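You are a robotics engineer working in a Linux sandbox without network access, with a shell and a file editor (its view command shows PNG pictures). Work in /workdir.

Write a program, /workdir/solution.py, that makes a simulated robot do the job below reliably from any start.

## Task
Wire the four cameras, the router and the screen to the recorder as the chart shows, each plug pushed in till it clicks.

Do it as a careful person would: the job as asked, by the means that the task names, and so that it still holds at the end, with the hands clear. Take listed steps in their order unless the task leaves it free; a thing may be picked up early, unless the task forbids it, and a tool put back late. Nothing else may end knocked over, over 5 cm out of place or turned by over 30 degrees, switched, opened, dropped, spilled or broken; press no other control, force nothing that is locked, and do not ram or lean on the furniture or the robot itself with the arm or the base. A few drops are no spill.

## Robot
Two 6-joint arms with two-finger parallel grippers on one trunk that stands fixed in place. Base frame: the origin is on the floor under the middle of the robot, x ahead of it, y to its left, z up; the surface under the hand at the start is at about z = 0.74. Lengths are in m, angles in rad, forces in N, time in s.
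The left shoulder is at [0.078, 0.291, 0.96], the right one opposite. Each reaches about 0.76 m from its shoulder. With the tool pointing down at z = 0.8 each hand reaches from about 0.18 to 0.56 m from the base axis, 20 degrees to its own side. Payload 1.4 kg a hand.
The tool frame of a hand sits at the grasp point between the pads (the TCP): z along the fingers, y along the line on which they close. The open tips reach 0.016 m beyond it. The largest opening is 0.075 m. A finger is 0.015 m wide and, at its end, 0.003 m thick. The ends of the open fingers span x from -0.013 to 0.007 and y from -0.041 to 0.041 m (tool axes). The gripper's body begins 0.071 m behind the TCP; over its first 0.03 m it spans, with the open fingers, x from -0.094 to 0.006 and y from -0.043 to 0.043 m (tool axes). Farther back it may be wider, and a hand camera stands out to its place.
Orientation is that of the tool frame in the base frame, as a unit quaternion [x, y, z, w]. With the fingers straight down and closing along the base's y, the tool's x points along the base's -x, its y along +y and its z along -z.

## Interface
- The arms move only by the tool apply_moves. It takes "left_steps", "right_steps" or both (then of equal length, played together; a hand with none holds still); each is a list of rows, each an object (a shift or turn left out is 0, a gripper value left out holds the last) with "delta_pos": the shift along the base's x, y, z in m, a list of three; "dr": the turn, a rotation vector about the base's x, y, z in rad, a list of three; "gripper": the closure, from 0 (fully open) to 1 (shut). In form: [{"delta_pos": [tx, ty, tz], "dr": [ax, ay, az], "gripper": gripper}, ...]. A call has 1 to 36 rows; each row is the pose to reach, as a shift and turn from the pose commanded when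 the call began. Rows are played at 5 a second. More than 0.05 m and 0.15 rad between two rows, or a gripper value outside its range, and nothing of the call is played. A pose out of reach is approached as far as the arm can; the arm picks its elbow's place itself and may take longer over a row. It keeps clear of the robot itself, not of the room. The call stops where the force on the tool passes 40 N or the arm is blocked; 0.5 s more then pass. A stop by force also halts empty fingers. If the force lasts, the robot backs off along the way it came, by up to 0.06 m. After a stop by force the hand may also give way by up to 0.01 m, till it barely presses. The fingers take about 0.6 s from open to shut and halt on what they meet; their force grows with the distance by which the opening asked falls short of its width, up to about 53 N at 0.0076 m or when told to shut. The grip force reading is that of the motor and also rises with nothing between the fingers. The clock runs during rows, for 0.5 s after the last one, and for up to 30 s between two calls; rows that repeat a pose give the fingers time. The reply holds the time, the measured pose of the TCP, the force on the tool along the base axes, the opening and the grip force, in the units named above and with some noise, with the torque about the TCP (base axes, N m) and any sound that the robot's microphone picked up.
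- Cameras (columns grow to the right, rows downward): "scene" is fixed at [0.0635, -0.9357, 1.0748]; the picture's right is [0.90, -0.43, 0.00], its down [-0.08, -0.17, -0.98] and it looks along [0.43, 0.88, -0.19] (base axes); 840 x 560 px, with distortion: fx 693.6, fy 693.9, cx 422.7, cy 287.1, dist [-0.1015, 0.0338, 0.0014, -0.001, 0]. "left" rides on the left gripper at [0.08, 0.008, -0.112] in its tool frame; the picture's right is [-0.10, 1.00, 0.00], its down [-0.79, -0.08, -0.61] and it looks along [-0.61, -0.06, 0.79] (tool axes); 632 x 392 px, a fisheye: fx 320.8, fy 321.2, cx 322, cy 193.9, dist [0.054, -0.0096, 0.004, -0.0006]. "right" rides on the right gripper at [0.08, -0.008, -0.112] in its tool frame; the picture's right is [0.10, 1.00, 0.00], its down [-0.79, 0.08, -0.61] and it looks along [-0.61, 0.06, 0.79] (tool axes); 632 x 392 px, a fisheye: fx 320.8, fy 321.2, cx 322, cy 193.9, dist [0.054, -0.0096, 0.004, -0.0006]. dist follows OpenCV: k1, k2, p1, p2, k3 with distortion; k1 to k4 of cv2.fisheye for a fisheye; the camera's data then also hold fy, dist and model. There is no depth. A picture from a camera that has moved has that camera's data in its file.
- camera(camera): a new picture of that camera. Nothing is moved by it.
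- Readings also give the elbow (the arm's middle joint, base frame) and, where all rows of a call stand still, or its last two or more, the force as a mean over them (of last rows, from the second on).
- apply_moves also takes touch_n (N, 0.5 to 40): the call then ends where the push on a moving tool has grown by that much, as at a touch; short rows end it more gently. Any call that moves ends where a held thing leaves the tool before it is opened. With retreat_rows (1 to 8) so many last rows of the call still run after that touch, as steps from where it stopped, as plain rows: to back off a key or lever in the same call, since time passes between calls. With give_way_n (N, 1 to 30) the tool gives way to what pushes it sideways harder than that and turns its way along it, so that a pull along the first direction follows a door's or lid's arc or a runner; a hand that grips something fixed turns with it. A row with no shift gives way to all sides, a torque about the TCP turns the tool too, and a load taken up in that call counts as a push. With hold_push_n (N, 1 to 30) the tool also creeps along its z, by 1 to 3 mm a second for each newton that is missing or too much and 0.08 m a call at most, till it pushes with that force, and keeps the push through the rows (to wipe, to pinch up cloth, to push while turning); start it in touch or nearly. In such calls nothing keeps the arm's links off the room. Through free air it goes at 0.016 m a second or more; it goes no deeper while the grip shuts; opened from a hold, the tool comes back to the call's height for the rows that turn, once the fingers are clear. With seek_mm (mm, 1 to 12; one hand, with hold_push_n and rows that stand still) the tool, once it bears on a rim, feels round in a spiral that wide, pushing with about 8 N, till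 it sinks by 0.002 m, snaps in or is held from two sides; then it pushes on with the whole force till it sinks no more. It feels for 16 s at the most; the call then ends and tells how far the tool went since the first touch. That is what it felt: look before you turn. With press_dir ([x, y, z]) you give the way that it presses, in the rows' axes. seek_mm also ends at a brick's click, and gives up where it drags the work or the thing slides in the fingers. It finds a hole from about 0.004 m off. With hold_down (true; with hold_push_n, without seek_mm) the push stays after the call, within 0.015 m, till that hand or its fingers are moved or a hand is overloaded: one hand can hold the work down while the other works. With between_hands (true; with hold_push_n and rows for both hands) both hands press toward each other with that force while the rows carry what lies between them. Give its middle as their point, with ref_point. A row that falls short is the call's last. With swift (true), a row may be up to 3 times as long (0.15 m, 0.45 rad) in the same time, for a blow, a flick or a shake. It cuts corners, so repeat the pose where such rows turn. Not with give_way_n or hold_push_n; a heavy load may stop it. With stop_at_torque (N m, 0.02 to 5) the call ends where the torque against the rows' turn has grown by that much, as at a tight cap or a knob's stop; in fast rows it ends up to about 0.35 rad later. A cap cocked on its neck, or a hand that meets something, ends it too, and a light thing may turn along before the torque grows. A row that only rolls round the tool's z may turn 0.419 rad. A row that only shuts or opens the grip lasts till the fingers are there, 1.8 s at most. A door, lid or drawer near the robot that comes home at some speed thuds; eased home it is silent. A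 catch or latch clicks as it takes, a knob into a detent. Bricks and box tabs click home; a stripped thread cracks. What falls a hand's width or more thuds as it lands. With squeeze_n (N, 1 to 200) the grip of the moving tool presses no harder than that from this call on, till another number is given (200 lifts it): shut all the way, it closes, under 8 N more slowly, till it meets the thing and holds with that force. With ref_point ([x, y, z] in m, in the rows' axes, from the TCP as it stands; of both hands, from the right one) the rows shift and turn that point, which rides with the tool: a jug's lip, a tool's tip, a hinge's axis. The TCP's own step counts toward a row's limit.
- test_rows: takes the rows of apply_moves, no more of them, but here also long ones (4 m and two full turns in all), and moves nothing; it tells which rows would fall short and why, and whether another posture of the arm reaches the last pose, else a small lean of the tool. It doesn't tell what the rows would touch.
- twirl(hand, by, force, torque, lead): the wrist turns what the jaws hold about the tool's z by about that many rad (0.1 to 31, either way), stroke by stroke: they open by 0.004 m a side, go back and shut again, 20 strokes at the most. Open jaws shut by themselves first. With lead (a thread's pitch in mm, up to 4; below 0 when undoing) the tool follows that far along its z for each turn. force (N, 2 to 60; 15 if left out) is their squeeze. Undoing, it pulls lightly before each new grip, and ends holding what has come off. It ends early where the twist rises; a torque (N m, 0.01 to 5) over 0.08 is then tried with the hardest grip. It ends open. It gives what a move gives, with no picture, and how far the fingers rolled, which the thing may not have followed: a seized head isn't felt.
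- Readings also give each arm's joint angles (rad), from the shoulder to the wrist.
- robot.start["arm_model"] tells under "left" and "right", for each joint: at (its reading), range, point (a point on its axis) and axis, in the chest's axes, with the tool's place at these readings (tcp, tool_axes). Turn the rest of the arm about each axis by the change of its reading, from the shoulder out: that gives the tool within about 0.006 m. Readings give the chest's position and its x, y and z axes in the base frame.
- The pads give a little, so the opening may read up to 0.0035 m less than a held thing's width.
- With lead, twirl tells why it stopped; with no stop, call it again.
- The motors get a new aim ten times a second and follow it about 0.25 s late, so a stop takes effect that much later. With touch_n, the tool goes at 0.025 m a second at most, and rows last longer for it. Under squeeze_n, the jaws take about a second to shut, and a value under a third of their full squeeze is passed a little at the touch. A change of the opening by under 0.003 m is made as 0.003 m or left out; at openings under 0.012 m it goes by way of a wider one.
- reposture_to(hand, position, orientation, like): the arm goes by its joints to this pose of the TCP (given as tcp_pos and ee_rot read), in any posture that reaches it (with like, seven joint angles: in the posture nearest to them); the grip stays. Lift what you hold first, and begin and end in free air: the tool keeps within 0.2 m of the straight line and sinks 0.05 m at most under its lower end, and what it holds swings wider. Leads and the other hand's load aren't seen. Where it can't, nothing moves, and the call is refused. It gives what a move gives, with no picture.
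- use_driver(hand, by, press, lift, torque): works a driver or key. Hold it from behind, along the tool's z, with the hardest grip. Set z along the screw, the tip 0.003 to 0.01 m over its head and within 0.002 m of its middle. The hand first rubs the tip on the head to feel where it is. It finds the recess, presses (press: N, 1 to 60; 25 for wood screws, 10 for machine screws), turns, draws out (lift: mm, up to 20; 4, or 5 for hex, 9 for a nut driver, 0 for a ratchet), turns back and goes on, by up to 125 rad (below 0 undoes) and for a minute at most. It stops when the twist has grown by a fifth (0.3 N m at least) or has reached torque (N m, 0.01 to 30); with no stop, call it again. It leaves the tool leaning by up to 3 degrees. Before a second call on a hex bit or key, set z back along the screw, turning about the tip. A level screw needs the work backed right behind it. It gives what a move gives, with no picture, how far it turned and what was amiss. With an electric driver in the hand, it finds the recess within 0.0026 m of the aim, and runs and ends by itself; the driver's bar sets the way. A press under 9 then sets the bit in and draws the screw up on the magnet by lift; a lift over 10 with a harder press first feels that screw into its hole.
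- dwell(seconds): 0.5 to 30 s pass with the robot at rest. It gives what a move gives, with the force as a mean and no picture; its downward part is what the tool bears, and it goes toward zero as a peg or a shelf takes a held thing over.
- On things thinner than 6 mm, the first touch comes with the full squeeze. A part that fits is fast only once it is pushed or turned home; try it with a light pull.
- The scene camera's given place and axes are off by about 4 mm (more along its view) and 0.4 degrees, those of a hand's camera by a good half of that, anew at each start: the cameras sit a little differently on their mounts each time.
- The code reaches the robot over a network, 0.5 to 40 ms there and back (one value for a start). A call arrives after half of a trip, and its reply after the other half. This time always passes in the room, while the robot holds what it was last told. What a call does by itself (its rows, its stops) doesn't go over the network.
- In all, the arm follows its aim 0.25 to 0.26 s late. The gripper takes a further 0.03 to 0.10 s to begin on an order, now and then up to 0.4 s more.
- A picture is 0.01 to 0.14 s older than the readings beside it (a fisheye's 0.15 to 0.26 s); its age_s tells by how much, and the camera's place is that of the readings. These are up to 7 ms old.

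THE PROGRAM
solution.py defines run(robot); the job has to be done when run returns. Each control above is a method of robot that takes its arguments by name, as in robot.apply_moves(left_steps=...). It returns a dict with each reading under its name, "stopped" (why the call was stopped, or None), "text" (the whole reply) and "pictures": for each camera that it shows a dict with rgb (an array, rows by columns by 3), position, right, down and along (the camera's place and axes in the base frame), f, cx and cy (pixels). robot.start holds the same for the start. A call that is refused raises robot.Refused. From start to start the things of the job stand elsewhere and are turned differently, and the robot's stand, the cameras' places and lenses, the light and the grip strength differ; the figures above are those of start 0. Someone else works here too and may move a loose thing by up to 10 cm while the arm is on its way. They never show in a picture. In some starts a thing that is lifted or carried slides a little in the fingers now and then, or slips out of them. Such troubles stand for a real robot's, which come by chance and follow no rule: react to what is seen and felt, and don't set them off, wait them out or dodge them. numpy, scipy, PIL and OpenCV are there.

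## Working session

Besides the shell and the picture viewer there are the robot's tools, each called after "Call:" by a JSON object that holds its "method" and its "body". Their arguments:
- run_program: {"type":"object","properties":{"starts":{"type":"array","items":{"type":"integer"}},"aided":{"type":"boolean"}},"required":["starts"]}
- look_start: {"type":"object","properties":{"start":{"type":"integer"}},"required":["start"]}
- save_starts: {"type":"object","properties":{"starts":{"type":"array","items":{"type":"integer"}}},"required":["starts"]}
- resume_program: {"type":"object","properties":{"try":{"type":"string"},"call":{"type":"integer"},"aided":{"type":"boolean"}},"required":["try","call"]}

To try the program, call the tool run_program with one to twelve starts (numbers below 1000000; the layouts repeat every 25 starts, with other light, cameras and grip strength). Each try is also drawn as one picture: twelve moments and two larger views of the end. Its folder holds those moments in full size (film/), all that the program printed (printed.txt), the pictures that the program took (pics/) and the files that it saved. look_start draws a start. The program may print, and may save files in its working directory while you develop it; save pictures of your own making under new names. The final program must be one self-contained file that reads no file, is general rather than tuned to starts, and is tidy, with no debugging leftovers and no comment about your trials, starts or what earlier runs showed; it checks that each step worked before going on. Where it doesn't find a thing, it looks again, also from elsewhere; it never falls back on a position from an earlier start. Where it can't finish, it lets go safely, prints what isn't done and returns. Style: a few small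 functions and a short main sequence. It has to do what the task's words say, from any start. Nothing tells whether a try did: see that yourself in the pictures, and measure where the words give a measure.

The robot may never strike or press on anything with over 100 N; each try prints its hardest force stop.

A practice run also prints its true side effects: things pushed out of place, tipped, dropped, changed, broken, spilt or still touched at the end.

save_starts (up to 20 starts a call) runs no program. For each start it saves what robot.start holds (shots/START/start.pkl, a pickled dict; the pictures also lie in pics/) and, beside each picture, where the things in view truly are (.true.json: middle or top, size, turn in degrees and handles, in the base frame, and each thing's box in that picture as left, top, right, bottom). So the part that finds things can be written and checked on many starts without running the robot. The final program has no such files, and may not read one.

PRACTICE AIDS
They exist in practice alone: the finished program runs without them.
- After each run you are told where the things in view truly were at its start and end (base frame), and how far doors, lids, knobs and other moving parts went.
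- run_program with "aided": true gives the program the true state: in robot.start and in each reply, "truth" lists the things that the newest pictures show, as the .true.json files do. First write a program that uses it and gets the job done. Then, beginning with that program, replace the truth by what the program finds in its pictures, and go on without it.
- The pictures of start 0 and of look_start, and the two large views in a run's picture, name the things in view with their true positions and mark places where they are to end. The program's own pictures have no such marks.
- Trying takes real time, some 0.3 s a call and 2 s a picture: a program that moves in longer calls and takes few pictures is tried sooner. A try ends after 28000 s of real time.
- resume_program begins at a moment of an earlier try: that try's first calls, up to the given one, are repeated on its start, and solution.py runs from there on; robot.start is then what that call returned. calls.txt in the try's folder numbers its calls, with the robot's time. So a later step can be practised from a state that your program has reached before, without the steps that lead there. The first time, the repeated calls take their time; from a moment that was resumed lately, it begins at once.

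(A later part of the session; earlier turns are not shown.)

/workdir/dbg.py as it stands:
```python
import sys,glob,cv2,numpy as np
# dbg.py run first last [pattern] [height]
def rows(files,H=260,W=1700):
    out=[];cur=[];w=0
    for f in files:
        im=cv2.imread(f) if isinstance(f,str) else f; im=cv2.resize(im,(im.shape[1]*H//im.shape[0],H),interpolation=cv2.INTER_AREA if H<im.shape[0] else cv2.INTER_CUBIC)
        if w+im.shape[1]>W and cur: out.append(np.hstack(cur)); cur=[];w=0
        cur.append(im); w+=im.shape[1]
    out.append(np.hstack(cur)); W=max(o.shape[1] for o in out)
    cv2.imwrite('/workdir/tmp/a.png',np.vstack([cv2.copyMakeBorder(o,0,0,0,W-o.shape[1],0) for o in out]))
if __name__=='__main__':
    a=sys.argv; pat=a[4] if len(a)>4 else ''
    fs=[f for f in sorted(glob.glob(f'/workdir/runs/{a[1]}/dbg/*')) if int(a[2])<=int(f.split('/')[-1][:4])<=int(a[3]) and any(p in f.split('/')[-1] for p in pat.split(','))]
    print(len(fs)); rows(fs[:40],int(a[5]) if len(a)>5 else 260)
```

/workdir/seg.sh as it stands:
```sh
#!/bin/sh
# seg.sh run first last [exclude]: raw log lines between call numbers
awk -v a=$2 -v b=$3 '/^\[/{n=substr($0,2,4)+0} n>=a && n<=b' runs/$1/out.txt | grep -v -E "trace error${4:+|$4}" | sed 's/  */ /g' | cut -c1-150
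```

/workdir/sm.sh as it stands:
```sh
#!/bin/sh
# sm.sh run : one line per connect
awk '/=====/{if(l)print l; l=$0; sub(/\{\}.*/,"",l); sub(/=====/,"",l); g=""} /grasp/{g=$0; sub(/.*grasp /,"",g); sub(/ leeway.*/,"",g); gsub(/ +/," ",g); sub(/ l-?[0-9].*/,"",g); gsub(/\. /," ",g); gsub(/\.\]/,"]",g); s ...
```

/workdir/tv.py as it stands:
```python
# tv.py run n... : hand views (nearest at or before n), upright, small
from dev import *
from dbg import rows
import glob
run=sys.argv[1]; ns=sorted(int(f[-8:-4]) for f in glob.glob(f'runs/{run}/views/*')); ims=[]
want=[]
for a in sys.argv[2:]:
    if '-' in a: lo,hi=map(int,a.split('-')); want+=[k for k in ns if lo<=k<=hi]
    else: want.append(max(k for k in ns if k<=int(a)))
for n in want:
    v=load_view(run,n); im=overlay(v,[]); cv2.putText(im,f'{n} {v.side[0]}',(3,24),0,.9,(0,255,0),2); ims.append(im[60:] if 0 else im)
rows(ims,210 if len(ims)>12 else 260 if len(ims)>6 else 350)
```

Call:
{"method": "run_program", "body": {"starts": [52,60,61,66,70,72,74,63,64,65,67,68]}}

```text
start 52: the program ran to its end; ended at 1717 s after 1060 calls; force stops 1, the hardest at 40 N; side effects: none; picture: runs/027_start52/film.png
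truly, at the start (base frame, m): blue lead middle [0.224, 0.17, 0.743]; blue plug middle [0.188, 0.023, 0.746], turned 174.0 degrees; blue plug middle [0.228, 0.019, 0.746], turned 174.0 degrees; yellow lead middle [0.261, -0.312, 0.744]; yellow plug middle [0.29, -0.163, 0.746], turned -19.0 degrees; yellow plug middle [0.322, -0.177, 0.746], turned -13.0 degrees; green lead middle [0.227, -0.254, 0.743]; green plug middle [0.203, -0.104, 0.746], turned 2.0 degrees; green plug middle [0.243, -0.106, 0.746], turned -4.0 degrees; red lead middle [0.291, 0.183, 0.743]; red plug middle [0.28, 0.033, 0.746], turned -177.0 degrees; red plug middle [0.32, 0.035, 0.746], turned -177.0 degrees; white lead middle [0.364, 0.238, 0.743]; white plug middle [0.361, 0.087, 0.746], turned -174.0 degrees; white plug middle [0.401, 0.091, 0.746], turned -174.0 degrees; black lead middle [0.344, -0.177, 0.743]
truly, at the end (base frame, m): blue lead middle [0.372, 0.098, 0.772]; blue plug middle [0.436, 0.029, 0.785], turned -90.0 degrees; blue plug middle [0.437, 0.25, 0.785], turned -90.0 degrees; yellow lead middle [0.361, 0.111, 0.768]; yellow plug middle [0.436, 0.324, 0.785], turned -89.0 degrees; yellow plug middle [0.436, -0.018, 0.785], turned -89.0 degrees; green lead middle [0.331, -0.229, 0.762]; green plug middle [0.436, -0.063, 0.784], turned -91.0 degrees; green plug middle [0.436, -0.424, 0.785], turned -92.0 degrees; red lead middle [0.322, -0.226, 0.767]; red plug middle [0.436, -0.11, 0.786], turned -88.0 degrees; red plug middle [0.436, -0.35, 0.785], turned -91.0 degrees; white lead middle [0.296, 0.138, 0.754]; white plug middle [0.436, 0.075, 0.785], turned -90.0 degrees; white plug middle [0.436, 0.162, 0.785], turned -90.0 degrees; black lead middle [0.317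, -0.263, 0.758]

start 60: the program ran to its end; ended at 955 s after 640 calls; force stops 1, the hardest at 40 N; side effects: none; picture: runs/027_start60/film.png
truly, at the start (base frame, m): blue lead middle [0.288, 0.261, 0.743]; blue plug middle [0.266, 0.111, 0.746], turned 179.0 degrees; blue plug middle [0.306, 0.111, 0.746], turned 179.0 degrees; yellow lead middle [0.354, -0.243, 0.743]; yellow plug middle [0.334, -0.094, 0.746], turned 0.0 degrees; yellow plug middle [0.374, -0.094, 0.746], turned 0.0 degrees; green lead middle [0.288, -0.229, 0.743]; green plug middle [0.26, -0.081, 0.746], turned 3.0 degrees; green plug middle [0.3, -0.079, 0.746], turned 3.0 degrees; red lead middle [0.36, 0.263, 0.744]; red plug middle [0.341, 0.113, 0.746], turned -180.0 degrees; red plug middle [0.381, 0.114, 0.746], turned -179.0 degrees; white lead middle [0.378, 0.14, 0.743]; white plug middle [0.36, -0.01, 0.746], turned -179.0 degrees; white plug middle [0.4, -0.009, 0.746], turned -179.0 degrees; black lead middle [0.444, -0.242, 0.743]
truly, at the end (base frame, m): blue lead middle [0.364, 0.105, 0.761]; blue plug middle [0.486, 0.028, 0.785], turned -89.0 degrees; blue plug middle [0.487, 0.25, 0.785], turned -90.0 degrees; yellow lead middle [0.37, 0.15, 0.763]; yellow plug middle [0.486, 0.324, 0.785], turned -88.0 degrees; yellow plug middle [0.485, -0.017, 0.785], turned -90.0 degrees; green lead middle [0.377, -0.245, 0.763]; green plug middle [0.486, -0.064, 0.785], turned -89.0 degrees; green plug middle [0.486, -0.425, 0.785], turned -90.0 degrees; red lead middle [0.422, -0.147, 0.776]; red plug middle [0.486, -0.35, 0.785], turned -91.0 degrees; red plug middle [0.486, -0.109, 0.785], turned -91.0 degrees; white lead middle [0.387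, 0.038, 0.761]; white plug middle [0.486, 0.075, 0.785], turned -90.0 degrees; white plug middle [0.486, 0.161, 0.785], turned -88.0 degrees; black lead middle [0.344, -0.222, 0.755]

start 61: the program ran to its end; ended at 2058 s after 1259 calls; force stops 3, the hardest at 48 N; side effects: none; picture: runs/027_start61/film.png
truly, at the start (base frame, m): blue lead middle [0.313, 0.198, 0.743]; blue plug middle [0.268, 0.054, 0.746], turned 170.0 degrees; blue plug middle [0.307, 0.047, 0.746], turned 170.0 degrees; yellow lead middle [0.36, -0.293, 0.744]; yellow plug middle [0.334, -0.144, 0.746], turned 0.0 degrees; yellow plug middle [0.374, -0.144, 0.746], turned 1.0 degrees; green lead middle [0.288, -0.206, 0.743]; green plug middle [0.228, -0.077, 0.746], turned 32.0 degrees; green plug middle [0.262, -0.055, 0.746], turned 32.0 degrees; red lead middle [0.323, 0.089, 0.744]; red plug middle [0.315, -0.06, 0.746], turned -175.0 degrees; red plug middle [0.355, -0.057, 0.746], turned -175.0 degrees; white lead middle [0.422, 0.118, 0.743]; white plug middle [0.392, -0.03, 0.746], turned 176.0 degrees; white plug middle [0.432, -0.032, 0.746], turned 176.0 degrees; black lead middle [0.417, -0.317, 0.744]
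truly, at the end (base frame, m): blue lead middle [0.427, 0.017, 0.776]; blue plug middle [0.486, -0.021, 0.785], turned -91.0 degrees; blue plug middle [0.487, 0.2, 0.785], turned -90.0 degrees; yellow lead middle [0.424, 0.058, 0.77]; yellow plug middle [0.486, 0.274, 0.785], turned -88.0 degrees; yellow plug middle [0.486, -0.068, 0.785], turned -89.0 degrees; green lead middle [0.421, -0.246, 0.78]; green plug middle [0.485, -0.112, 0.784], turned -93.0 degrees; green plug middle [0.486, -0.475, 0.785], turned -91.0 degrees; red lead middle [0.42, -0.208, 0.774]; red plug middle [0.486, -0.4, 0.785], turned -90.0 degrees; red plug middle [0.486, -0.16, 0.785], turned -89.0 degrees; white lead middle [0.341, 0.166, 0.755]; white plug middle [0.452, 0.145, 0.749], turned -82.0 degrees; white plug middle [0.484, 0.113, 0.784], turned -93.0 degrees; black lead middle [0.413, -0.159, 0.771]

start 66: the program ran to its end; ended at 1744 s after 1095 calls; force stops 1, the hardest at 41 N; side effects: none; picture: runs/027_start66/film.png
truly, at the start (base frame, m): blue lead middle [0.406, 0.018, 0.746]; blue plug middle [0.302, -0.09, 0.746], turned 148.0 degrees; blue plug middle [0.336, -0.111, 0.746], turned 148.0 degrees; yellow lead middle [0.498, -0.424, 0.744]; yellow plug middle [0.482, -0.274, 0.746], turned -2.0 degrees; yellow plug middle [0.522, -0.275, 0.746], turned -2.0 degrees; green lead middle [0.363, -0.335, 0.743]; green plug middle [0.366, -0.184, 0.746], turned -8.0 degrees; green plug middle [0.405, -0.19, 0.746], turned -8.0 degrees; red lead middle [0.338, 0.137, 0.743]; red plug middle [0.373, -0.01, 0.746], turned -159.0 degrees; red plug middle [0.41, 0.004, 0.746], turned -159.0 degrees; white lead middle [0.467, 0.037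, 0.743]; white plug middle [0.403, -0.094, 0.746], turned 152.0 degrees; white plug middle [0.438, -0.113, 0.746], turned 152.0 degrees; black lead middle [0.487, -0.341, 0.743]
truly, at the end (base frame, m): blue lead middle [0.445, -0.012, 0.766]; blue plug middle [0.536, -0.072, 0.785], turned -88.0 degrees; blue plug middle [0.536, 0.15, 0.785], turned -90.0 degrees; yellow lead middle [0.478, -0.002, 0.782]; yellow plug middle [0.536, 0.224, 0.785], turned -88.0 degrees; yellow plug middle [0.536, -0.118, 0.785], turned -88.0 degrees; green lead middle [0.431, -0.335, 0.761]; green plug middle [0.536, -0.163, 0.785], turned -91.0 degrees; green plug middle [0.536, -0.525, 0.785], turned -90.0 degrees; red lead middle [0.447, -0.27, 0.764]; red plug middle [0.536, -0.45, 0.785], turned -90.0 degrees; red plug middle [0.536, -0.209, 0.785], turned -92.0 degrees; white lead middle [0.468, -0.002, 0.798]; white plug middle [0.536, -0.025, 0.785], turned 90.0 degrees; white plug middle [0.535, 0.061, 0.785], turned -89.0 degrees; black lead middle [0.462, -0.254, 0.771]

start 70: the program ran to its end; ended at 2041 s after 1262 calls; force stops 2, the hardest at 48 N; side effects: none; picture: runs/027_start70/film.png
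truly, at the start (base frame, m): blue lead middle [0.215, 0.019, 0.743]; blue plug middle [0.211, -0.132, 0.746], turned -174.0 degrees; blue plug middle [0.251, -0.127, 0.746], turned -174.0 degrees; yellow lead middle [0.381, -0.397, 0.745]; yellow plug middle [0.341, -0.257, 0.746], turned 9.0 degrees; yellow plug middle [0.374, -0.244, 0.746], turned 1.0 degrees; green lead middle [0.293, -0.343, 0.743]; green plug middle [0.254, -0.195, 0.746], turned 8.0 degrees; green plug middle [0.295, -0.195, 0.746], turned 7.0 degrees; red lead middle [0.377, 0.032, 0.744]; red plug middle [0.333, -0.113, 0.746], turned 169.0 degrees; red plug middle [0.369, -0.118, 0.746], turned 178.0 degrees; white lead middle [0.424, 0.013, 0.744]; white plug middle [0.428, -0.138, 0.746], turned -176.0 degrees; white plug middle [0.464, -0.131, 0.746], turned -170.0 degrees; black lead middle [0.42, -0.453, 0.743]
truly, at the end (base frame, m): blue lead middle [0.363, -0.05, 0.762]; blue plug middle [0.486, -0.122, 0.785], turned -88.0 degrees; blue plug middle [0.486, 0.099, 0.785], turned -89.0 degrees; yellow lead middle [0.376, 0.004, 0.766]; yellow plug middle [0.487, 0.175, 0.785], turned -90.0 degrees; yellow plug middle [0.486, -0.167, 0.785], turned -91.0 degrees; green lead middle [0.384, -0.415, 0.76]; green plug middle [0.486, -0.214, 0.785], turned -88.0 degrees; green plug middle [0.485, -0.574, 0.785], turned -92.0 degrees; red lead middle [0.43, -0.291, 0.779]; red plug middle [0.486, -0.258, 0.785], turned -92.0 degrees; red plug middle [0.486, -0.499, 0.785], turned -92.0 degrees; white lead middle [0.379, -0.048, 0.771]; white plug middle [0.348, 0.004, 0.756], turned 86.0 degrees; white plug middle [0.486, 0.013, 0.786], turned -92.0 degrees; black lead middle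 [0.391, -0.44, 0.773]

start 72: the program ran to its end; ended at 1694 s after 1104 calls; force stops 0; side effects: none; picture: runs/027_start72/film.png
truly, at the start (base frame, m): blue lead middle [0.297, 0.241, 0.744]; blue plug middle [0.284, 0.09, 0.746], turned -176.0 degrees; blue plug middle [0.324, 0.093, 0.746], turned -177.0 degrees; yellow lead middle [0.442, -0.311, 0.744]; yellow plug middle [0.385, -0.18, 0.746], turned 13.0 degrees; yellow plug middle [0.415, -0.156, 0.746], turned 16.0 degrees; green lead middle [0.383, -0.204, 0.743]; green plug middle [0.303, -0.08, 0.746], turned 23.0 degrees; green plug middle [0.336, -0.058, 0.746], turned 26.0 degrees; red lead middle [0.353, 0.248, 0.743]; red plug middle [0.386, 0.101, 0.746], turned -161.0 degrees; red plug middle [0.424, 0.114, 0.746], turned -159.0 degrees; white lead middle [0.462, 0.166, 0.743]; white plug middle [0.461, 0.013, 0.746], turned -164.0 degrees; white plug middle [0.499, 0.024, 0.746], turned -164.0 degrees; black lead middle [0.497, -0.215, 0.743]
truly, at the end (base frame, m): blue lead middle [0.421, 0.109, 0.758]; blue plug middle [0.536, 0.028, 0.785], turned -88.0 degrees; blue plug middle [0.536, 0.25, 0.785], turned -90.0 degrees; yellow lead middle [0.456, 0.115, 0.773]; yellow plug middle [0.536, 0.325, 0.785], turned -90.0 degrees; yellow plug middle [0.536, -0.017, 0.785], turned -89.0 degrees; green lead middle [0.45, -0.209, 0.775]; green plug middle [0.536, -0.062, 0.784], turned 88.0 degrees; green plug middle [0.536, -0.425, 0.785], turned -90.0 degrees; red lead middle [0.452, -0.16, 0.765]; red plug middle [0.536, -0.35, 0.785], turned -90.0 degrees; red plug middle [0.536, -0.108, 0.785], turned -92.0 degrees; white lead middle [0.397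, 0.152, 0.757]; white plug middle [0.536, 0.075, 0.785], turned -89.0 degrees; white plug middle [0.536, 0.162, 0.785], turned -91.0 degrees; black lead middle [0.406, -0.229, 0.756]

start 74: the program ran to its end; ended at 1316 s after 885 calls; force stops 0; side effects: none; picture: runs/027_start74/film.png
truly, at the start (base frame, m): blue lead middle [0.248, 0.137, 0.743]; blue plug middle [0.176, 0.005, 0.746], turned 159.0 degrees; blue plug middle [0.213, -0.009, 0.746], turned 159.0 degrees; yellow lead middle [0.304, -0.293, 0.743]; yellow plug middle [0.284, -0.144, 0.746], turned 0.0 degrees; yellow plug middle [0.324, -0.144, 0.746], turned 0.0 degrees; green lead middle [0.221, -0.36, 0.743]; green plug middle [0.213, -0.209, 0.746], turned -5.0 degrees; green plug middle [0.253, -0.212, 0.746], turned -5.0 degrees; red lead middle [0.334, 0.198, 0.744]; red plug middle [0.286, 0.056, 0.746], turned 171.0 degrees; red plug middle [0.323, 0.046, 0.746], turned 171.0 degrees; white lead middle [0.363, 0.189, 0.745]; white plug middle [0.383, 0.047, 0.746], turned -161.0 degrees; white plug middle [0.414, 0.043, 0.746], turned -166.0 degrees; black lead middle [0.373, -0.311, 0.743]
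truly, at the end (base frame, m): blue lead middle [0.302, 0.077, 0.759]; blue plug middle [0.436, -0.021, 0.785], turned -91.0 degrees; blue plug middle [0.437, 0.2, 0.785], turned -90.0 degrees; yellow lead middle [0.319, 0.091, 0.764]; yellow plug middle [0.436, 0.275, 0.785], turned -89.0 degrees; yellow plug middle [0.436, -0.067, 0.785], turned -91.0 degrees; green lead middle [0.326, -0.295, 0.763]; green plug middle [0.436, -0.113, 0.785], turned -89.0 degrees; green plug middle [0.436, -0.475, 0.785], turned -90.0 degrees; red lead middle [0.303, -0.271, 0.761]; red plug middle [0.436, -0.401, 0.785], turned -88.0 degrees; red plug middle [0.436, -0.159, 0.785], turned -89.0 degrees; white lead middle [0.293, 0.088, 0.758]; white plug middle [0.436, 0.025, 0.785], turned -90.0 degrees; white plug middle [0.436, 0.112, 0.785], turned -89.0 degrees; black lead middle [0.295, -0.274, 0.756]

start 63: the program ran to its end; ended at 2070 s after 1346 calls; force stops 10, the hardest at 48 N; side effects: none; picture: runs/027_start63/film.png
truly, at the start (base frame, m): blue lead middle [0.36, 0.2, 0.743]; blue plug middle [0.295, 0.063, 0.746], turned 157.0 degrees; blue plug middle [0.329, 0.054, 0.747], turned 159.0 degrees; yellow lead middle [0.398, -0.251, 0.746]; yellow plug middle [0.385, -0.104, 0.746], turned -5.0 degrees; yellow plug middle [0.418, -0.101, 0.746], turned -4.0 degrees; green lead middle [0.392, -0.267, 0.745]; green plug middle [0.303, -0.148, 0.746], turned 26.0 degrees; green plug middle [0.336, -0.125, 0.747], turned 29.0 degrees; red lead middle [0.375, 0.14, 0.745]; red plug middle [0.378, -0.008, 0.746], turned -176.0 degrees; red plug middle [0.416, -0.007, 0.746], turned -172.0 degrees; white lead middle [0.501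, 0.217, 0.743]; white plug middle [0.466, 0.075, 0.746], turned 165.0 degrees; white plug middle [0.505, 0.064, 0.746], turned 165.0 degrees; black lead middle [0.437, -0.243, 0.746]
truly, at the end (base frame, m): blue lead middle [0.468, 0.071, 0.768]; blue plug middle [0.536, 0.028, 0.785], turned -88.0 degrees; blue plug middle [0.536, 0.249, 0.785], turned -88.0 degrees; yellow lead middle [0.439, -0.044, 0.773]; yellow plug middle [0.536, -0.018, 0.785], turned 92.0 degrees; yellow plug middle [0.448, 0.112, 0.752], turned 122.0 degrees; green lead middle [0.436, -0.235, 0.763]; green plug middle [0.505, -0.137, 0.748], turned -106.0 degrees; green plug middle [0.536, -0.424, 0.785], turned -92.0 degrees; red lead middle [0.456, -0.162, 0.768]; red plug middle [0.535, -0.351, 0.785], turned -90.0 degrees; red plug middle [0.535, -0.11, 0.785], turned -88.0 degrees; white lead middle [0.414, 0.085, 0.756]; white plug middle [0.536, 0.075, 0.785], turned -89.0 degrees; white plug middle [0.536, 0.162, 0.785], turned -90.0 degrees; black lead middle [0.419, -0.204, 0.761]

start 64: the program ran to its end; ended at 1049 s after 715 calls; force stops 0; side effects: none; picture: runs/027_start64/film.png
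truly, at the start (base frame, m): blue lead middle [0.3, 0.118, 0.743]; blue plug middle [0.304, -0.033, 0.746], turned -171.0 degrees; blue plug middle [0.344, -0.027, 0.746], turned -171.0 degrees; yellow lead middle [0.404, -0.293, 0.743]; yellow plug middle [0.384, -0.144, 0.746], turned 0.0 degrees; yellow plug middle [0.424, -0.144, 0.746], turned 0.0 degrees; green lead middle [0.239, -0.28, 0.741]; green plug middle [0.266, -0.131, 0.746], turned -18.0 degrees; green plug middle [0.304, -0.144, 0.746], turned -18.0 degrees; red lead middle [0.416, 0.14, 0.744]; red plug middle [0.383, -0.011, 0.746], turned 174.0 degrees; red plug middle [0.423, -0.007, 0.746], turned -179.0 degrees; white lead middle [0.471, 0.198, 0.744]; white plug middle [0.468, 0.047, 0.746], turned -176.0 degrees; white plug middle [0.507, 0.052, 0.746], turned -172.0 degrees; black lead middle [0.485, -0.338, 0.743]
truly, at the end (base frame, m): blue lead middle [0.414, 0.053, 0.761]; blue plug middle [0.536, -0.022, 0.785], turned -89.0 degrees; blue plug middle [0.536, 0.2, 0.785], turned -90.0 degrees; yellow lead middle [0.421, 0.095, 0.763]; yellow plug middle [0.535, 0.274, 0.785], turned -87.0 degrees; yellow plug middle [0.536, -0.068, 0.785], turned -89.0 degrees; green lead middle [0.427, -0.286, 0.773]; green plug middle [0.536, -0.114, 0.785], turned -88.0 degrees; green plug middle [0.536, -0.475, 0.785], turned -90.0 degrees; red lead middle [0.466, -0.201, 0.774]; red plug middle [0.535, -0.399, 0.785], turned -93.0 degrees; red plug middle [0.536, -0.159, 0.785], turned -91.0 degrees; white lead middle [0.431, -0.009, 0.761]; white plug middle [0.536, 0.025, 0.785], turned -90.0 degrees; white plug middle [0.536, 0.111, 0.785], turned -88.0 degrees; black lead middle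 [0.391, -0.244, 0.758]

start 65: the program ran to its end; ended at 2081 s after 1349 calls; force stops 2, the hardest at 40 N; side effects: none; picture: runs/027_start65/film.png
truly, at the start (base frame, m): blue lead middle [0.345, 0.082, 0.743]; blue plug middle [0.278, -0.048, 0.746], turned 152.0 degrees; blue plug middle [0.313, -0.067, 0.746], turned 152.0 degrees; yellow lead middle [0.404, -0.294, 0.744]; yellow plug middle [0.384, -0.145, 0.746], turned 0.0 degrees; yellow plug middle [0.424, -0.144, 0.746], turned 0.0 degrees; green lead middle [0.359, -0.37, 0.744]; green plug middle [0.29, -0.232, 0.746], turned 22.0 degrees; green plug middle [0.324, -0.228, 0.746], turned 19.0 degrees; red lead middle [0.427, 0.201, 0.743]; red plug middle [0.387, 0.056, 0.746], turned 171.0 degrees; red plug middle [0.425, 0.05, 0.747], turned 173.0 degrees; white lead middle [0.459, 0.095, 0.744]; white plug middle [0.441, -0.053, 0.746], turned 178.0 degrees; white plug middle [0.481, -0.055, 0.746], turned 178.0 degrees; black lead middle [0.495, -0.323, 0.743]
truly, at the end (base frame, m): blue lead middle [0.421, 0.038, 0.762]; blue plug middle [0.536, -0.022, 0.785], turned -88.0 degrees; blue plug middle [0.536, 0.199, 0.785], turned -88.0 degrees; yellow lead middle [0.433, 0.01, 0.777]; yellow plug middle [0.407, 0.167, 0.748], turned 59.0 degrees; yellow plug middle [0.536, -0.067, 0.784], turned -90.0 degrees; green lead middle [0.481, -0.242, 0.778]; green plug middle [0.536, -0.112, 0.786], turned -92.0 degrees; green plug middle [0.536, -0.474, 0.784], turned -92.0 degrees; red lead middle [0.442, -0.219, 0.764]; red plug middle [0.536, -0.399, 0.785], turned -92.0 degrees; red plug middle [0.536, -0.159, 0.786], turned -91.0 degrees; white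 lead middle [0.455, -0.008, 0.771]; white plug middle [0.536, 0.025, 0.785], turned -92.0 degrees; white plug middle [0.536, 0.111, 0.785], turned -88.0 degrees; black lead middle [0.396, -0.234, 0.757]

start 67: the program ran to its end; ended at 1560 s after 1007 calls; force stops 0; side effects: none; picture: runs/027_start67/film.png
truly, at the start (base frame, m): blue lead middle [0.326, 0.126, 0.744]; blue plug middle [0.264, -0.018, 0.746], turned 156.0 degrees; blue plug middle [0.288, -0.011, 0.746], turned 155.0 degrees; yellow lead middle [0.354, -0.325, 0.743]; yellow plug middle [0.334, -0.176, 0.746], turned 0.0 degrees; yellow plug middle [0.374, -0.176, 0.746], turned 0.0 degrees; green lead middle [0.276, -0.332, 0.743]; green plug middle [0.255, -0.183, 0.746], turned 0.0 degrees; green plug middle [0.295, -0.183, 0.746], turned 0.0 degrees; red lead middle [0.356, 0.142, 0.745]; red plug middle [0.345, -0.011, 0.746], turned 177.0 degrees; red plug middle [0.38, -0.003, 0.746], turned 178.0 degrees; white lead middle [0.44, 0.135, 0.743]; white plug middle [0.424, -0.011, 0.746], turned 174.0 degrees; white plug middle [0.464, -0.015, 0.746], turned 174.0 degrees; black lead middle [0.447, -0.355, 0.743]
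truly, at the end (base frame, m): blue lead middle [0.431, -0.001, 0.778]; blue plug middle [0.486, -0.022, 0.785], turned -88.0 degrees; blue plug middle [0.486, 0.199, 0.785], turned -88.0 degrees; yellow lead middle [0.429, 0.057, 0.789]; yellow plug middle [0.486, -0.068, 0.785], turned -88.0 degrees; yellow plug middle [0.486, 0.274, 0.785], turned -88.0 degrees; green lead middle [0.426, -0.245, 0.781]; green plug middle [0.486, -0.114, 0.785], turned -89.0 degrees; green plug middle [0.486, -0.474, 0.785], turned -92.0 degrees; red lead middle [0.422, -0.209, 0.776]; red plug middle [0.486, -0.159, 0.785], turned -89.0 degrees; red plug middle [0.486, -0.399, 0.785], turned 88.0 degrees; white lead middle [0.35, 0.034, 0.758]; white plug middle [0.486, 0.025, 0.785], turned -90.0 degrees; white plug middle [0.486, 0.112, 0.785], turned -90.0 degrees; black lead middle [0.343, -0.255, 0.757]

start 68: the program ran to its end; ended at 1693 s after 1116 calls; force stops 5, the hardest at 56 N; side effects: none; picture: runs/027_start68/film.png
truly, at the start (base frame, m): blue lead middle [0.25, 0.15, 0.742]; blue plug middle [0.292, 0.005, 0.746], turned -156.0 degrees; blue plug middle [0.329, 0.022, 0.746], turned -156.0 degrees; yellow lead middle [0.404, -0.243, 0.743]; yellow plug middle [0.384, -0.094, 0.746], turned 0.0 degrees; yellow plug middle [0.424, -0.094, 0.746], turned 0.0 degrees; green lead middle [0.284, -0.266, 0.743]; green plug middle [0.3, -0.116, 0.746], turned -14.0 degrees; green plug middle [0.338, -0.125, 0.746], turned -14.0 degrees; red lead middle [0.446, 0.221, 0.743]; red plug middle [0.371, 0.093, 0.746], turned 163.0 degrees; red plug middle [0.416, 0.07, 0.747], turned 162.0 degrees; white lead middle [0.455, 0.139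, 0.744]; white plug middle [0.431, -0.011, 0.746], turned -179.0 degrees; white plug middle [0.471, -0.01, 0.746], turned 177.0 degrees; black lead middle [0.497, -0.272, 0.743]
truly, at the end (base frame, m): blue lead middle [0.401, 0.14, 0.756]; blue plug middle [0.536, 0.029, 0.785], turned -91.0 degrees; blue plug middle [0.536, 0.25, 0.785], turned -89.0 degrees; yellow lead middle [0.425, 0.137, 0.763]; yellow plug middle [0.536, 0.324, 0.785], turned -88.0 degrees; yellow plug middle [0.536, -0.017, 0.785], turned -91.0 degrees; green lead middle [0.429, -0.239, 0.761]; green plug middle [0.536, -0.064, 0.785], turned -88.0 degrees; green plug middle [0.536, -0.424, 0.785], turned -92.0 degrees; red lead middle [0.48, -0.151, 0.778]; red plug middle [0.536, -0.35, 0.785], turned -90.0 degrees; red plug middle [0.536, -0.109, 0.785], turned -92.0 degrees; white lead middle [0.437, 0.058, 0.768]; white plug middle [0.536, 0.074, 0.785], turned -89.0 degrees; white plug middle [0.536, 0.162, 0.785], turned -90.0 degrees; black lead middle [0.392, -0.203, 0.755]
```

```bash
cd /workdir; cp -r src src_027; for s in 52 60 61 66 70 72 74 63 64 65 67 68; do echo "== $s $(tail -1 runs/027_start$s/out.txt | cut -c1-120)"; ./sm.sh 027_start$s | grep -v -E "^[^|]*\|[^|]* OK( S)?$" | sed -E "s/ q0\.[0-9]+//g; s/ t0?(-?)0?\./ t\1./g; s/[(),']//g; s/  +/ /g; s/\[ /[/g" | cut -c1-520; done
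```

```text
== 52 [1060 1717.4] END real 3348 cpu 192 missing set()
[159 241.2] 3 blue 1 |r[-255 84] -90 IND -38 t-.58 rev !the_plug |r[-255 84] -90 IND -38 t-.58 rev !the_plug |r[-256 84] -90 IND -38 t-.58 rev !the_plug |r[-255 85] -89 IND -38 t-.58 rev !the_plug |r[-255 84] -88 IND -38 t-.68 rev L |r[-50 73] 78 D 0 t.68 r- F !it_should |l[-71 -1] 34 IND -38 t.25 L
[617 1058.5] 8 red 4 |l[-103 81] -78 D 0 t.68 L |l[-152 78] -74 D 0 t.68 !lead_alone |l[-142 42] -83 D 4 t.68 OK
[705 1191.8] 9 red JETTY |r[-47 9] 3 IND -74 t.25 L |r[-159 -8] 70 D 0 t.76 OK
== 60 [ 640  955.1] END real 2085 cpu 77 missing set()
[20 39.5] 0 white ROUTER |l[-100 31] -90 D 0 t.68 OK |l[-140 33] -90 D 0 t.68 L S
[245 373.8] 5 blue 1 |l[-233 153] -90 D 0 t.68 L |l[-229 152] -89 D 0 t.68 OK
[423 629.2] 9 red JETTY |l[-250 30] -85 IND 0 t.25 L |r[-178 -61] -34 D 0 t.76 OK
== 61 [1259 2057.7] END real 3916 cpu 362 missing {'JETTY', 'GATE', 'PORCH', 'NET'}
[20 40.0] 0 black MONITOR |r[-46 -80] 80 D 0 t.68 OK |r[-89 -87] 78 D 0 t.68 L S
[77 134.0] 1 white ROUTER |l[-68 58] -95 D 0 t.68 OK |l[-107 114] -85 D 0 t.68 L S
[379 572.3] 8 yellow 2 |r[-130 -88] 74 IND -74 t.25 L |l[-127 77] -5 D -9 t.25 R OK
[471 717.0] 9 yellow YARD |r[-239 137] 100 IND 0 t.25 L |l[-162 135] 21 D 0 t.76 OK
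[583 882.2] 10 black SCREEN |r[-124 -93] -129 IND 4 t-.25 rev L |r[-143 -154] -110 D -4 t.45 R OK
[681 1033.8] 11 white NET |l[-47 182] -41 IND -50 t.25 L !the_plug !the_plug |l[-32 186] 145 IND 4 t-.76 rev !the_plug !the_plug !the_plug !the_plug
[794 1292.1] 15 white NET !the_plug !the_plug !the_plug |l[-34 187] 145 IND 4 t-.76 rev !it_should |l[-31 159] -40 IND -121 t.25 L |r[-137 -655] 2 D 4 t.68 !was_seen |l[-134 654] 20 D -4 t.68 !was_seen
[964 1604.2] 19 white NET |r[-135 -651] 11 IND -50 t.25 !lead_alone !the_plug |r[-136 -653] 1 D 4 t.68 !was_seen |l[-136 655] 11 IND -47 t.25 !lead_alone |r[-102 -656] 10 D 0 t.68 !was_seen |l[-102 653] 11 IND -37 t.25 !lead_alone !the_plug
== 66 [1095 1744.3] END real 4016 cpu 126 missing set()
[20 40.3] 0 white ROUTER |l[-111 27] -118 D 0 t.68 OK |l[-145 51] -116 D 0 t.68 L S
[84 148.1] 1 black MONITOR |r[-32 -53] 82 D -4 t.68 OK |r[-73 -49] 70 D 0 t.68 L S
[355 545.3] 7 red JETTY |l[-316 -14] -118 IND -62 t.25 L |r[-209 104] 64 D 0 t.76 !the_fingers |r[-190 48] 67 IND -38 t.25 L |r[-175 -4] 47 D 0 t.76 R OK
[528 834.2] 8 yellow 2 |r[-27 -135] 88 IND -38 t.25 L |r[-233 -8] 101 D 0 t.68 OK
[592 931.2] 9 yellow YARD |r[-99 -17] 63 IND -38 t.25 L |l[-164 132] -14 D 0 t.76 R r- F L |l[-189 226] -22 D 0 t.76 R OK
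[798 1247.0] 10 white NET |l[-97 222] -47 D 0 t.68 !plug_back |r[-84 208] 143 D 0 t.25 r- F !plug_back |l[-85 195] -45 IND -62 t.25 L |l[-166 222] -41 D 0 t.68 R OK
[976 1553.3] 11 black SCREEN |r[-157 -191] 161 IND 0 t-.25 rev L |r[-188 -319] -122 D 0 t.58 OK
== 70 [1262 2041.4] END real 3957 cpu 181 missing {'NET', 'ROUTER', 'GATE', 'SCREEN', 'PORCH', 'JETTY', 'YARD'}
[20 41.5] 0 white ROUTER |l[-35 59] -80 D -4 t.76 OK |l[-72 54] -80 D 0 t.68 L S
[82 143.3] 1 black MONITOR |r[-34 -120] 77 D -4 t.76 OK |r[-73 -112] 79 D 0 t.68 L S
[490 731.5] 9 yellow YARD |r[-214 17] 94 IND 0 t.25 L |l[-131 237] 44 D 0 t.76 R OK
[599 893.7] 10 white NET |r[-105 185] 30 D 4 t.68 !was_seen |l[-143 659] 1 D 4 t.68 !was_seen |r[-107 184] 21 IND -50 t.25 !lead_alone |l[-139 658] 1 D 0 t.68 !was_seen |r[-107 183] 22 IND -38 t.25 !lead_alone |r[-84 171] 69 D -4 t.68 L |r[-84 167] 109 D 4 t.68 !was_seen
[715 1134.1] 11 black SCREEN |r[-63 -234] 4 D 4 t.68 !the_fingers |r[-28 -213] 17 D -4 t.68 !plug_back !the_plug |r[-190 -183] 144 IND -38 t-.25 rev L |r[-126 -233] 76 IND -62 t-.25 rev L |r[-149 -270] 166 IND -38 t-.25 rev L |r[-85 -182] 70 D 0 t.68 r- F L
[1033 1657.8] 13 black MONITOR | !the_socket |r[-116 -271] -64 D 0 t.68 R OK
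[1180 1879.8] 17 white NET |r[-69 157] 89 D 4 t.68 !was_seen |r[-69 166] 76 IND -69 t.25 L |l[-101 204] -168 D -9 t.00 r- F !it_should
== 72 [1104 1694.2] END real 3550 cpu 110 missing set()
[20 38.8] 0 black MONITOR |r[-78 -26] 112 D 0 t.68 OK |r[-109 -69] 108 D 0 t.68 L S
[452 675.4] 8 yellow 2 |r[-131 -81] 101 IND -156 t.25 !plug_back |r[-110 -84] 86 D 0 t.68 !the_fingers |r[-99 -50] 86 IND -38 t.25 L |r[-210 -17] 110 D -4 t.68 OK
[544 830.8] 9 yellow YARD |r[-122 -61] 90 IND 0 t.25 !plug_back |r[-101 -52] 62 IND -38 t.25 L |l[-198 7] -17 D 0 t.76 !out_again |l[-101 -1] -104 IND -38 t.25 !the_plug |l[-19 392] 83 IND -168 t.25 !the_plug |l[-19 368] 83 IND -120 t.25 !the_plug |r[-100 112] 104 IND -61 t.25 !the_plug
[819 1258.2] 11 white NET |l[-104 114] -47 IND -38 t.25 L |l[-193 165] -78 D 0 t.68 R OK
== 74 [ 885 1315.9] END real 2547 cpu 104 missing set()
[86 138.8] 1 white ROUTER |l[-36 133] -77 IND -38 t.25 L |l[-83 146] -94 D 0 t.68 R OK S
[230 349.0] 3 blue 1 |r[-259 135] -91 IND 0 t-.45 rev L |l[-39 -14] -114 D 0 t.68 R OK
[508 755.5] 7 yellow YARD |r[-192 78] 79 IND 0 t.25 L |l[-89 110] 2 D -4 t.76 !out_again |r[-225 186] 144 IND -37 t.25 !plug_back !its_socket | re OK
[690 1026.9] 9 red JETTY |l[-172 136] -73 IND -4 t.25 L |r[-91 105] 32 D -4 t.76 OK
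== 63 [1346 2069.5] END real 5223 cpu 187 missing {'3', 'YARD', 'SCREEN', 'GATE', 'MONITOR', 'ROUTER', 'JETTY'}
[20 39.1] 0 white ROUTER |l[-45 104] -106 D 0 t.68 OK |l[-83 112] -86 D 0 t.68 L S
[84 143.9] 1 black MONITOR |r[-74 -60] 68 D 0 t.68 OK |r[-40 -67] 70 D -4 t.68 L S
[145 236.7] 2 blue GATE |l[-222 93] -110 D 0 t.76 !out_again |l[-260 93] -109 IND -38 t.25 L |l[-87 342] 25 D 0 t.76 R r- F L |l[-98 328] 25 D -4 t.76 r- F L |l[-79 350] 28 D -4 t.76 R r- F L |l[-101 352] 40 D 0 t.76 r- F L |l[-81 312] 21 D 0 t.76 r- F L
[748 1091.8] 8 yellow 2 |r[-146 -131] 63 D 4 t.68 !was_seen |r[-91 -67] 56 IND -38 t.25 !plug_back |r[-98 -68] 61 D 4 t.68 !plug_back |r[-76 21] 59 D 4 t.68 !it_should |r[-103 3] 37 IND -49 t.25 L |r[-243 35] 131 D 0 t.68 OK
[960 1435.7] 9 yellow YARD |l[-48 -15] -5 D 0 t.76 !it_should |r[-47 -16] -3 IND -37 t.25 !lead_alone |l[-33 -6] -0 D -4 t.76 !it_should |r[-35 -5] -3 IND -37 t.45 L |l[-37 -16] -13 D 0 t.76 F L |l[-147 163] 10 D 0 t.76 r- F L |l[-171 185] -19 D 0 t.76 R F L
[1253 1902.2] 11 black SCREEN |r[-121 -155] -126 IND 4 t-.25 rev !it_should |r[-147 -163] -131 IND -38 t-.25 rev !plug_back |r[-148 -198] -110 D 4 t.68 !is_barred |r[-148 -199] -108 IND -37 t-.25 rev L
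== 64 [ 715 1049.1] END real 2437 cpu 86 missing set()
[20 39.3] 0 black MONITOR |r[-45 -97] 96 D 0 t.68 OK |r[-88 -114] 52 D 0 t.68 L S
[79 133.7] 1 white ROUTER |l[-43 143] -83 IND -38 t.25 L |l[-207 163] -112 D -4 t.68 OK S
[388 573.2] 8 red 4 |l[-126 85] -91 IND -38 t.25 L |r[-206 43] -10 D 0 t.58 OK
[454 673.3] 9 red JETTY |r[-112 -93] -40 IND -38 t.25 L |r[-185 -142] -55 D 0 t.76 OK
[509 752.2] 10 black SCREEN |r[-81 -355] -45 D 0 t.68 !was_seen |r[-81 -355] -45 D 4 t.68 F L |r[-138 -341] -66 D 4 t.68 OK
== 65 [1349 2081.2] END real 4909 cpu 150 missing {'YARD', 'GATE', 'PORCH', 'JETTY'}
[20 39.4] 0 black MONITOR |r[-46 -83] 94 D 0 t.68 OK |r[-97 -110] 65 D 0 t.68 L S
[81 139.1] 1 white ROUTER |l[-69 35] -93 D 0 t.68 OK |l[-108 39] -89 D 0 t.68 L S
[365 557.8] 7 yellow YARD |r[-120 -19] 115 IND 0 t.25 L |l[-208 79] 14 D 0 t.76 R !plug_back |l[-270 140] 32 IND -38 t.00 L |l[-257 132] 24 D 0 t.25 R r- F L |l[-266 119] 8 D 0 t.25 R !the_socket | !the_socket |r[-111 301] 104 IND -62 t.58 !the_plug
[678 1053.2] 8 red 4 |l[-174 150] -90 IND 0 t.25 !lead_alone |l[-140 151] -75 IND -38 t.25 L |r[-187 28] -22 D 4 t.68 OK
[777 1209.5] 9 red JETTY |r[-27 -43] -9 IND -50 t.25 !lead_alone |r[-27 -45] -6 IND -86 t.25 L |r[-128 -176] -44 D -4 t.76 OK
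[852 1325.9] 10 black SCREEN |r[-23 -358] -23 IND -61 t.25 L |r[-94 -256] -13 D -4 t.68 L |r[-75 -155] 11 IND -61 t.25 L |r[-151 -107] 95 D 0 t.68 R OK
[1097 1702.7] 14 yellow YARD |l[-120 271] -19 D 0 t.76 R F L |l[-160 256] -36 D -4 t.76 R F L
== 67 [1007 1559.6] END real 3594 cpu 119 missing set()
[83 135.5] 1 white ROUTER |l[-36 75] -96 D 0 t.68 OK |l[-75 79] -83 D 0 t.68 L S
[308 460.8] 6 yellow 2 |r[-126 -86] 90 IND -74 t.25 L |r[-166 26] 67 D -4 t.68 OK
[380 569.9] 7 yellow YARD |r[-31 54] 28 IND -38 t.58 L |l[-140 90] 29 D -4 t.76 R OK
[473 718.0] 8 red 4 |l[-72 63] -73 IND -62 t.25 L |r[-88 -21] -66 D 4 t.68 !was_seen |r[-89 -21] -66 D 4 t.68 OK
[584 886.2] 9 red JETTY |r[-24 90] -53 IND -83 t.25 !lead_alone |l[-77 77] -103 IND 0 t.25 L |r[-77 67] -24 IND -38 t.25 !plug_back |r[-86 61] -12 D -4 t.76 !was_seen |r[-85 61] -11 IND -49 t.25 !plug_back |r[-103 53] -28 D -4 t.76 L |r[-81 55] -24 D -4 t.76 R F L
[764 1198.4] 10 black SCREEN |r[-87 -130] 69 IND -50 t.25 L |r[-116 -148] 77 D 0 t.68 OK
== 68 [1116 1693.0] END real 3636 cpu 130 missing set()
[20 38.8] 0 black MONITOR |r[-41 -79] 101 D 0 t.68 OK |r[-80 -87] 89 D 0 t.68 L S
[78 133.6] 1 white ROUTER |l[-79 30] -93 D 0 t.68 OK |l[-119 31] -89 D 0 t.68 L S
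[300 449.6] 6 red 4 |l[-165 172] -93 D 0 t.76 !lead_alone |l[-178 172] -101 IND -38 t.25 L |l[-186 26] -82 D -4 t.68 OK
[382 577.3] 7 red JETTY |r[-213 143] -37 D 0 t.76 L |r[-138 159] 16 D 0 t.76 R OK
[516 767.1] 9 yellow YARD |r[-206 15] 84 IND 0 t.25 L |l[-197 23] -4 D 0 t.76 OK
[582 863.4] 10 black SCREEN |r[-55 -361] -25 D -4 t.68 L |r[-35 -343] -19 D -4 t.76 !lead_alone |r[-30 -329] -19 IND -50 t.45 !lead_alone |r[-30 -329] -19 D -4 t.68 r- F !it_should |r[-33 -329] -18 IND -38 t.58 !lead_alone |r[-33 -329] -18 D -4 t.68 r- F L |r[-33 -329] -17 IND -38 t.58 L
[687 1038.9] 11 white NET |r[-115 140] 90 D 0 t.68 r- F L |r[-201 90] 80 D 4 t.68 R OK
[854 1303.4] 16 red JETTY | !the_socket |r[-104 -272] -58 D -4 t.76 !plug_back |r[-106 -257] -17 IND -38 t.25 !lead_alone |r[-99 -247] -19 D 0 t.76 OK
[991 1505.4] 17 black SCREEN |r[-74 -143] 31 IND -38 t.25 L |r[-90 -142] 36 D -4 t.68 OK
```

```bash
cd /workdir && ./seg.sh 027_start63 150 345 "spot|refined|way down|grasp|  slip" | cut -c1-125 | head -90
```

```text
[ 157 259.5] shut 0.0151 58.2 pad [ 0.2 0. -0.4] tilt 0.76 tipz 40.5
[ 162 264.8] measure 0.58 [ 0.1 -0.6 0.1] [ 0.2 2.1 -0.6] pad [ 0.2 0.6 -0.4] tilt 0.80
[ 170 277.9] felt -1.9
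[ 179 291.8] enter True (0, 0.001) [2.9 0.4 1.1] [-4.0, 0.2, 3.5]
[ 181 293.2] push 6 nose [ 2.9 289. 45.2] ang [-0.4 -0.1 0. ] [-5.7, -1.4, 1.4]
[ 183 294.9] push 10 nose [ 4.5 289.4 44.3] ang [-0.1 -0.4 -0.2] [-10.2, -0.6, -0.6]
[ 185 296.4] push 13 nose [ 6.7 289.3 45.2] ang [-0.3 -0.5 -0. ] [-17.0, -0.9, 1.8]
[ 187 297.8] push 16 nose [ 8. 289.3 45.2] ang [-0.1 -0.4 -0.2] [-20.9, -0.2, 2.9]
 [#189 t=300.5] {'heard': 'snap'}
[ 189 300.5] push 16 nose [ 10.8 289.7 44. ] ang [-0.2 -0.7 -0. ] [-16.6, 1.5, -1.0]
[ 190 302.0] push 0 nose [ 13.9 289.7 44.5] ang [-0. -0.3 0. ] [5.9, -1.8, -2.8]
[ 190 302.0] press True [13.9 -0.2 -0.5]
blue lead to GATE: the plug came out again
[ 209 332.8] shut 0.0022 57.8 pad [-38.2 0.1 -1. ] tilt 0.25 tipz 41.3
[ 220 351.4] laid [-102.7 314.8 46.2] ypr[-33.3 -0.3 0.6]
[ 240 379.9] shut 0.0151 57.6 pad [0.2 0. 0.1] tilt 0.76 tipz 43.3
[ 245 385.4] measure 0.64 [-1.3 -0.3 -3.6] [-0.2 -4.1 -0. ] pad [1.7 0.2 3.8] tilt 0.69
[ 245 385.4] meet [-163.1 184.7 133.9] ypr[-90.6 -23. 1. ] width 15.1 pad [1.7 0.2 3.8] tilt 0.69
[ 257 406.3] nose True 6.8 [31.1 2.5 0.5]
[ 263 411.5] measure 0.71 [-1. -2.1 -4. ] [ 0.1 -0.3 -0. ] pad [ 0.9 -1.3 0.1] tilt 0.76
[ 265 415.6] anew 15.1 [ 0.4 -1.6 -0.9]
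[ 268 422.6] REGRIP True
[ 275 430.8] measure 0.64 [-1.2 -0.2 -4.3] [ 0.1 -1.9 -0.2] pad [1.4 0.2 4.2] tilt 0.73
[ 279 439.0] off [ 9. -10. 4. 59. -6. -2.] [-10.1, -1.1, 6.8] tcp [-59.1 278.1 54.7]
[ 282 442.1] felt 24.4
[ 283 444.1] push 0 nose [ 0.3 284.3 56. ] ang [-0.3 -3. -0.2] [1.6, -0.1, 0.1]
[ 284 445.9] push -4 nose [-26.2 290.7 35.4] ang [0.1 2.1 0. ] [2.6, -1.0, 1.0]
[ 285 447.0] push 0 nose [-24.4 290.2 37.2] ang [-0.2 -0.6 0.1] [-0.7, 0.6, 1.5]
[ 285 447.0] drawn None [-24.4 0.3 -7.8]
[ 290 452.4] measure 0.68 [-1.4 -0.3 -6.9] [0.1 9.8 0.3] pad [-25.1 1.6 9.4] tilt 0.93
[ 290 452.4] REGRIP False
[ 290 452.4] FAILED GATE
[ 298 465.1] laid [-106.8 356.9 30.2] ypr[17.3 18.5 -0.2]
[ 320 495.1] shut 0.0151 57.9 pad [-4.1 0. -1.9] tilt 0.76 tipz 46.3
[ 325 500.3] measure 0.63 [ 0.1 -0.1 -0.4] [ 0.1 3.1 -0.4] pad [-4.1 0.1 -1.7] tilt 0.81
[ 328 505.7] off [ 2. -56. 24. 67. -3. -10.] [-20.6, 0.3, 16.0] tcp [-65.4 282.5 59.1]
[ 331 508.8] felt 19.4
[ 332 510.9] push 0 nose [-11. 282.2 41.9] ang [-1.2 -0.1 -0.9] [3.1, -1.3, -1.6]
[ 333 512.0] push 0 nose [-10.8 282.3 42.4] ang [-0.3 -0.1 0.3] [-0.5, 0.1, 0.7]
[ 333 512.0] drawn None [-10.8 -7.6 -2.6]
[ 339 518.7] measure 0.64 [-1.2 -0.6 3.1] [ -0.1 -17.5 -0.1] pad [-21.3 1.6 5.8] tilt 0.45
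[ 339 518.7] REGRIP False
[ 339 518.7] FAILED GATE
```

```bash
cd /workdir && grep -n -B3 "came out" runs/027_start72/out.txt runs/027_start74/out.txt | sed 's/  */ /g' | cut -c1-130; python3 tv.py 027_start63 193 197 203 236 278 282
```

```text
runs/027_start72/out.txt-362-[ 624 960.3] push 16 nose [ 9.7 364.5 45.1] ang [ 0.4 -0.6 -0.2] [-22.2, -0.3, 2.2]
runs/027_start72/out.txt-363-[ 625 962.1] push 0 nose [ 12.6 364.7 44.4] ang [0.1 0.2 0. ] [3.2, 0.5, -5.5]
runs/027_start72/out.txt-364-[ 625 962.1] press True [12.6 -0.3 -0.6]
runs/027_start72/out.txt:365:yellow lead to YARD: the plug came out again
--
runs/027_start74/out.txt-318-[ 563 840.5] push 10 nose [ 11.6 365.1 45.2] ang [-0. -0.2 0. ] [-11.6, 0.5, 2.1]
runs/027_start74/out.txt-319-[ 564 842.0] push 0 nose [ 12.5 365.1 44.3] ang [ 0.1 0.5 -0.1] [-0.2, 0.4, -1.8]
runs/027_start74/out.txt-320-[ 564 842.0] press True [12.5 0.1 -0.7]
runs/027_start74/out.txt:321:yellow lead to YARD: the plug came out again
```

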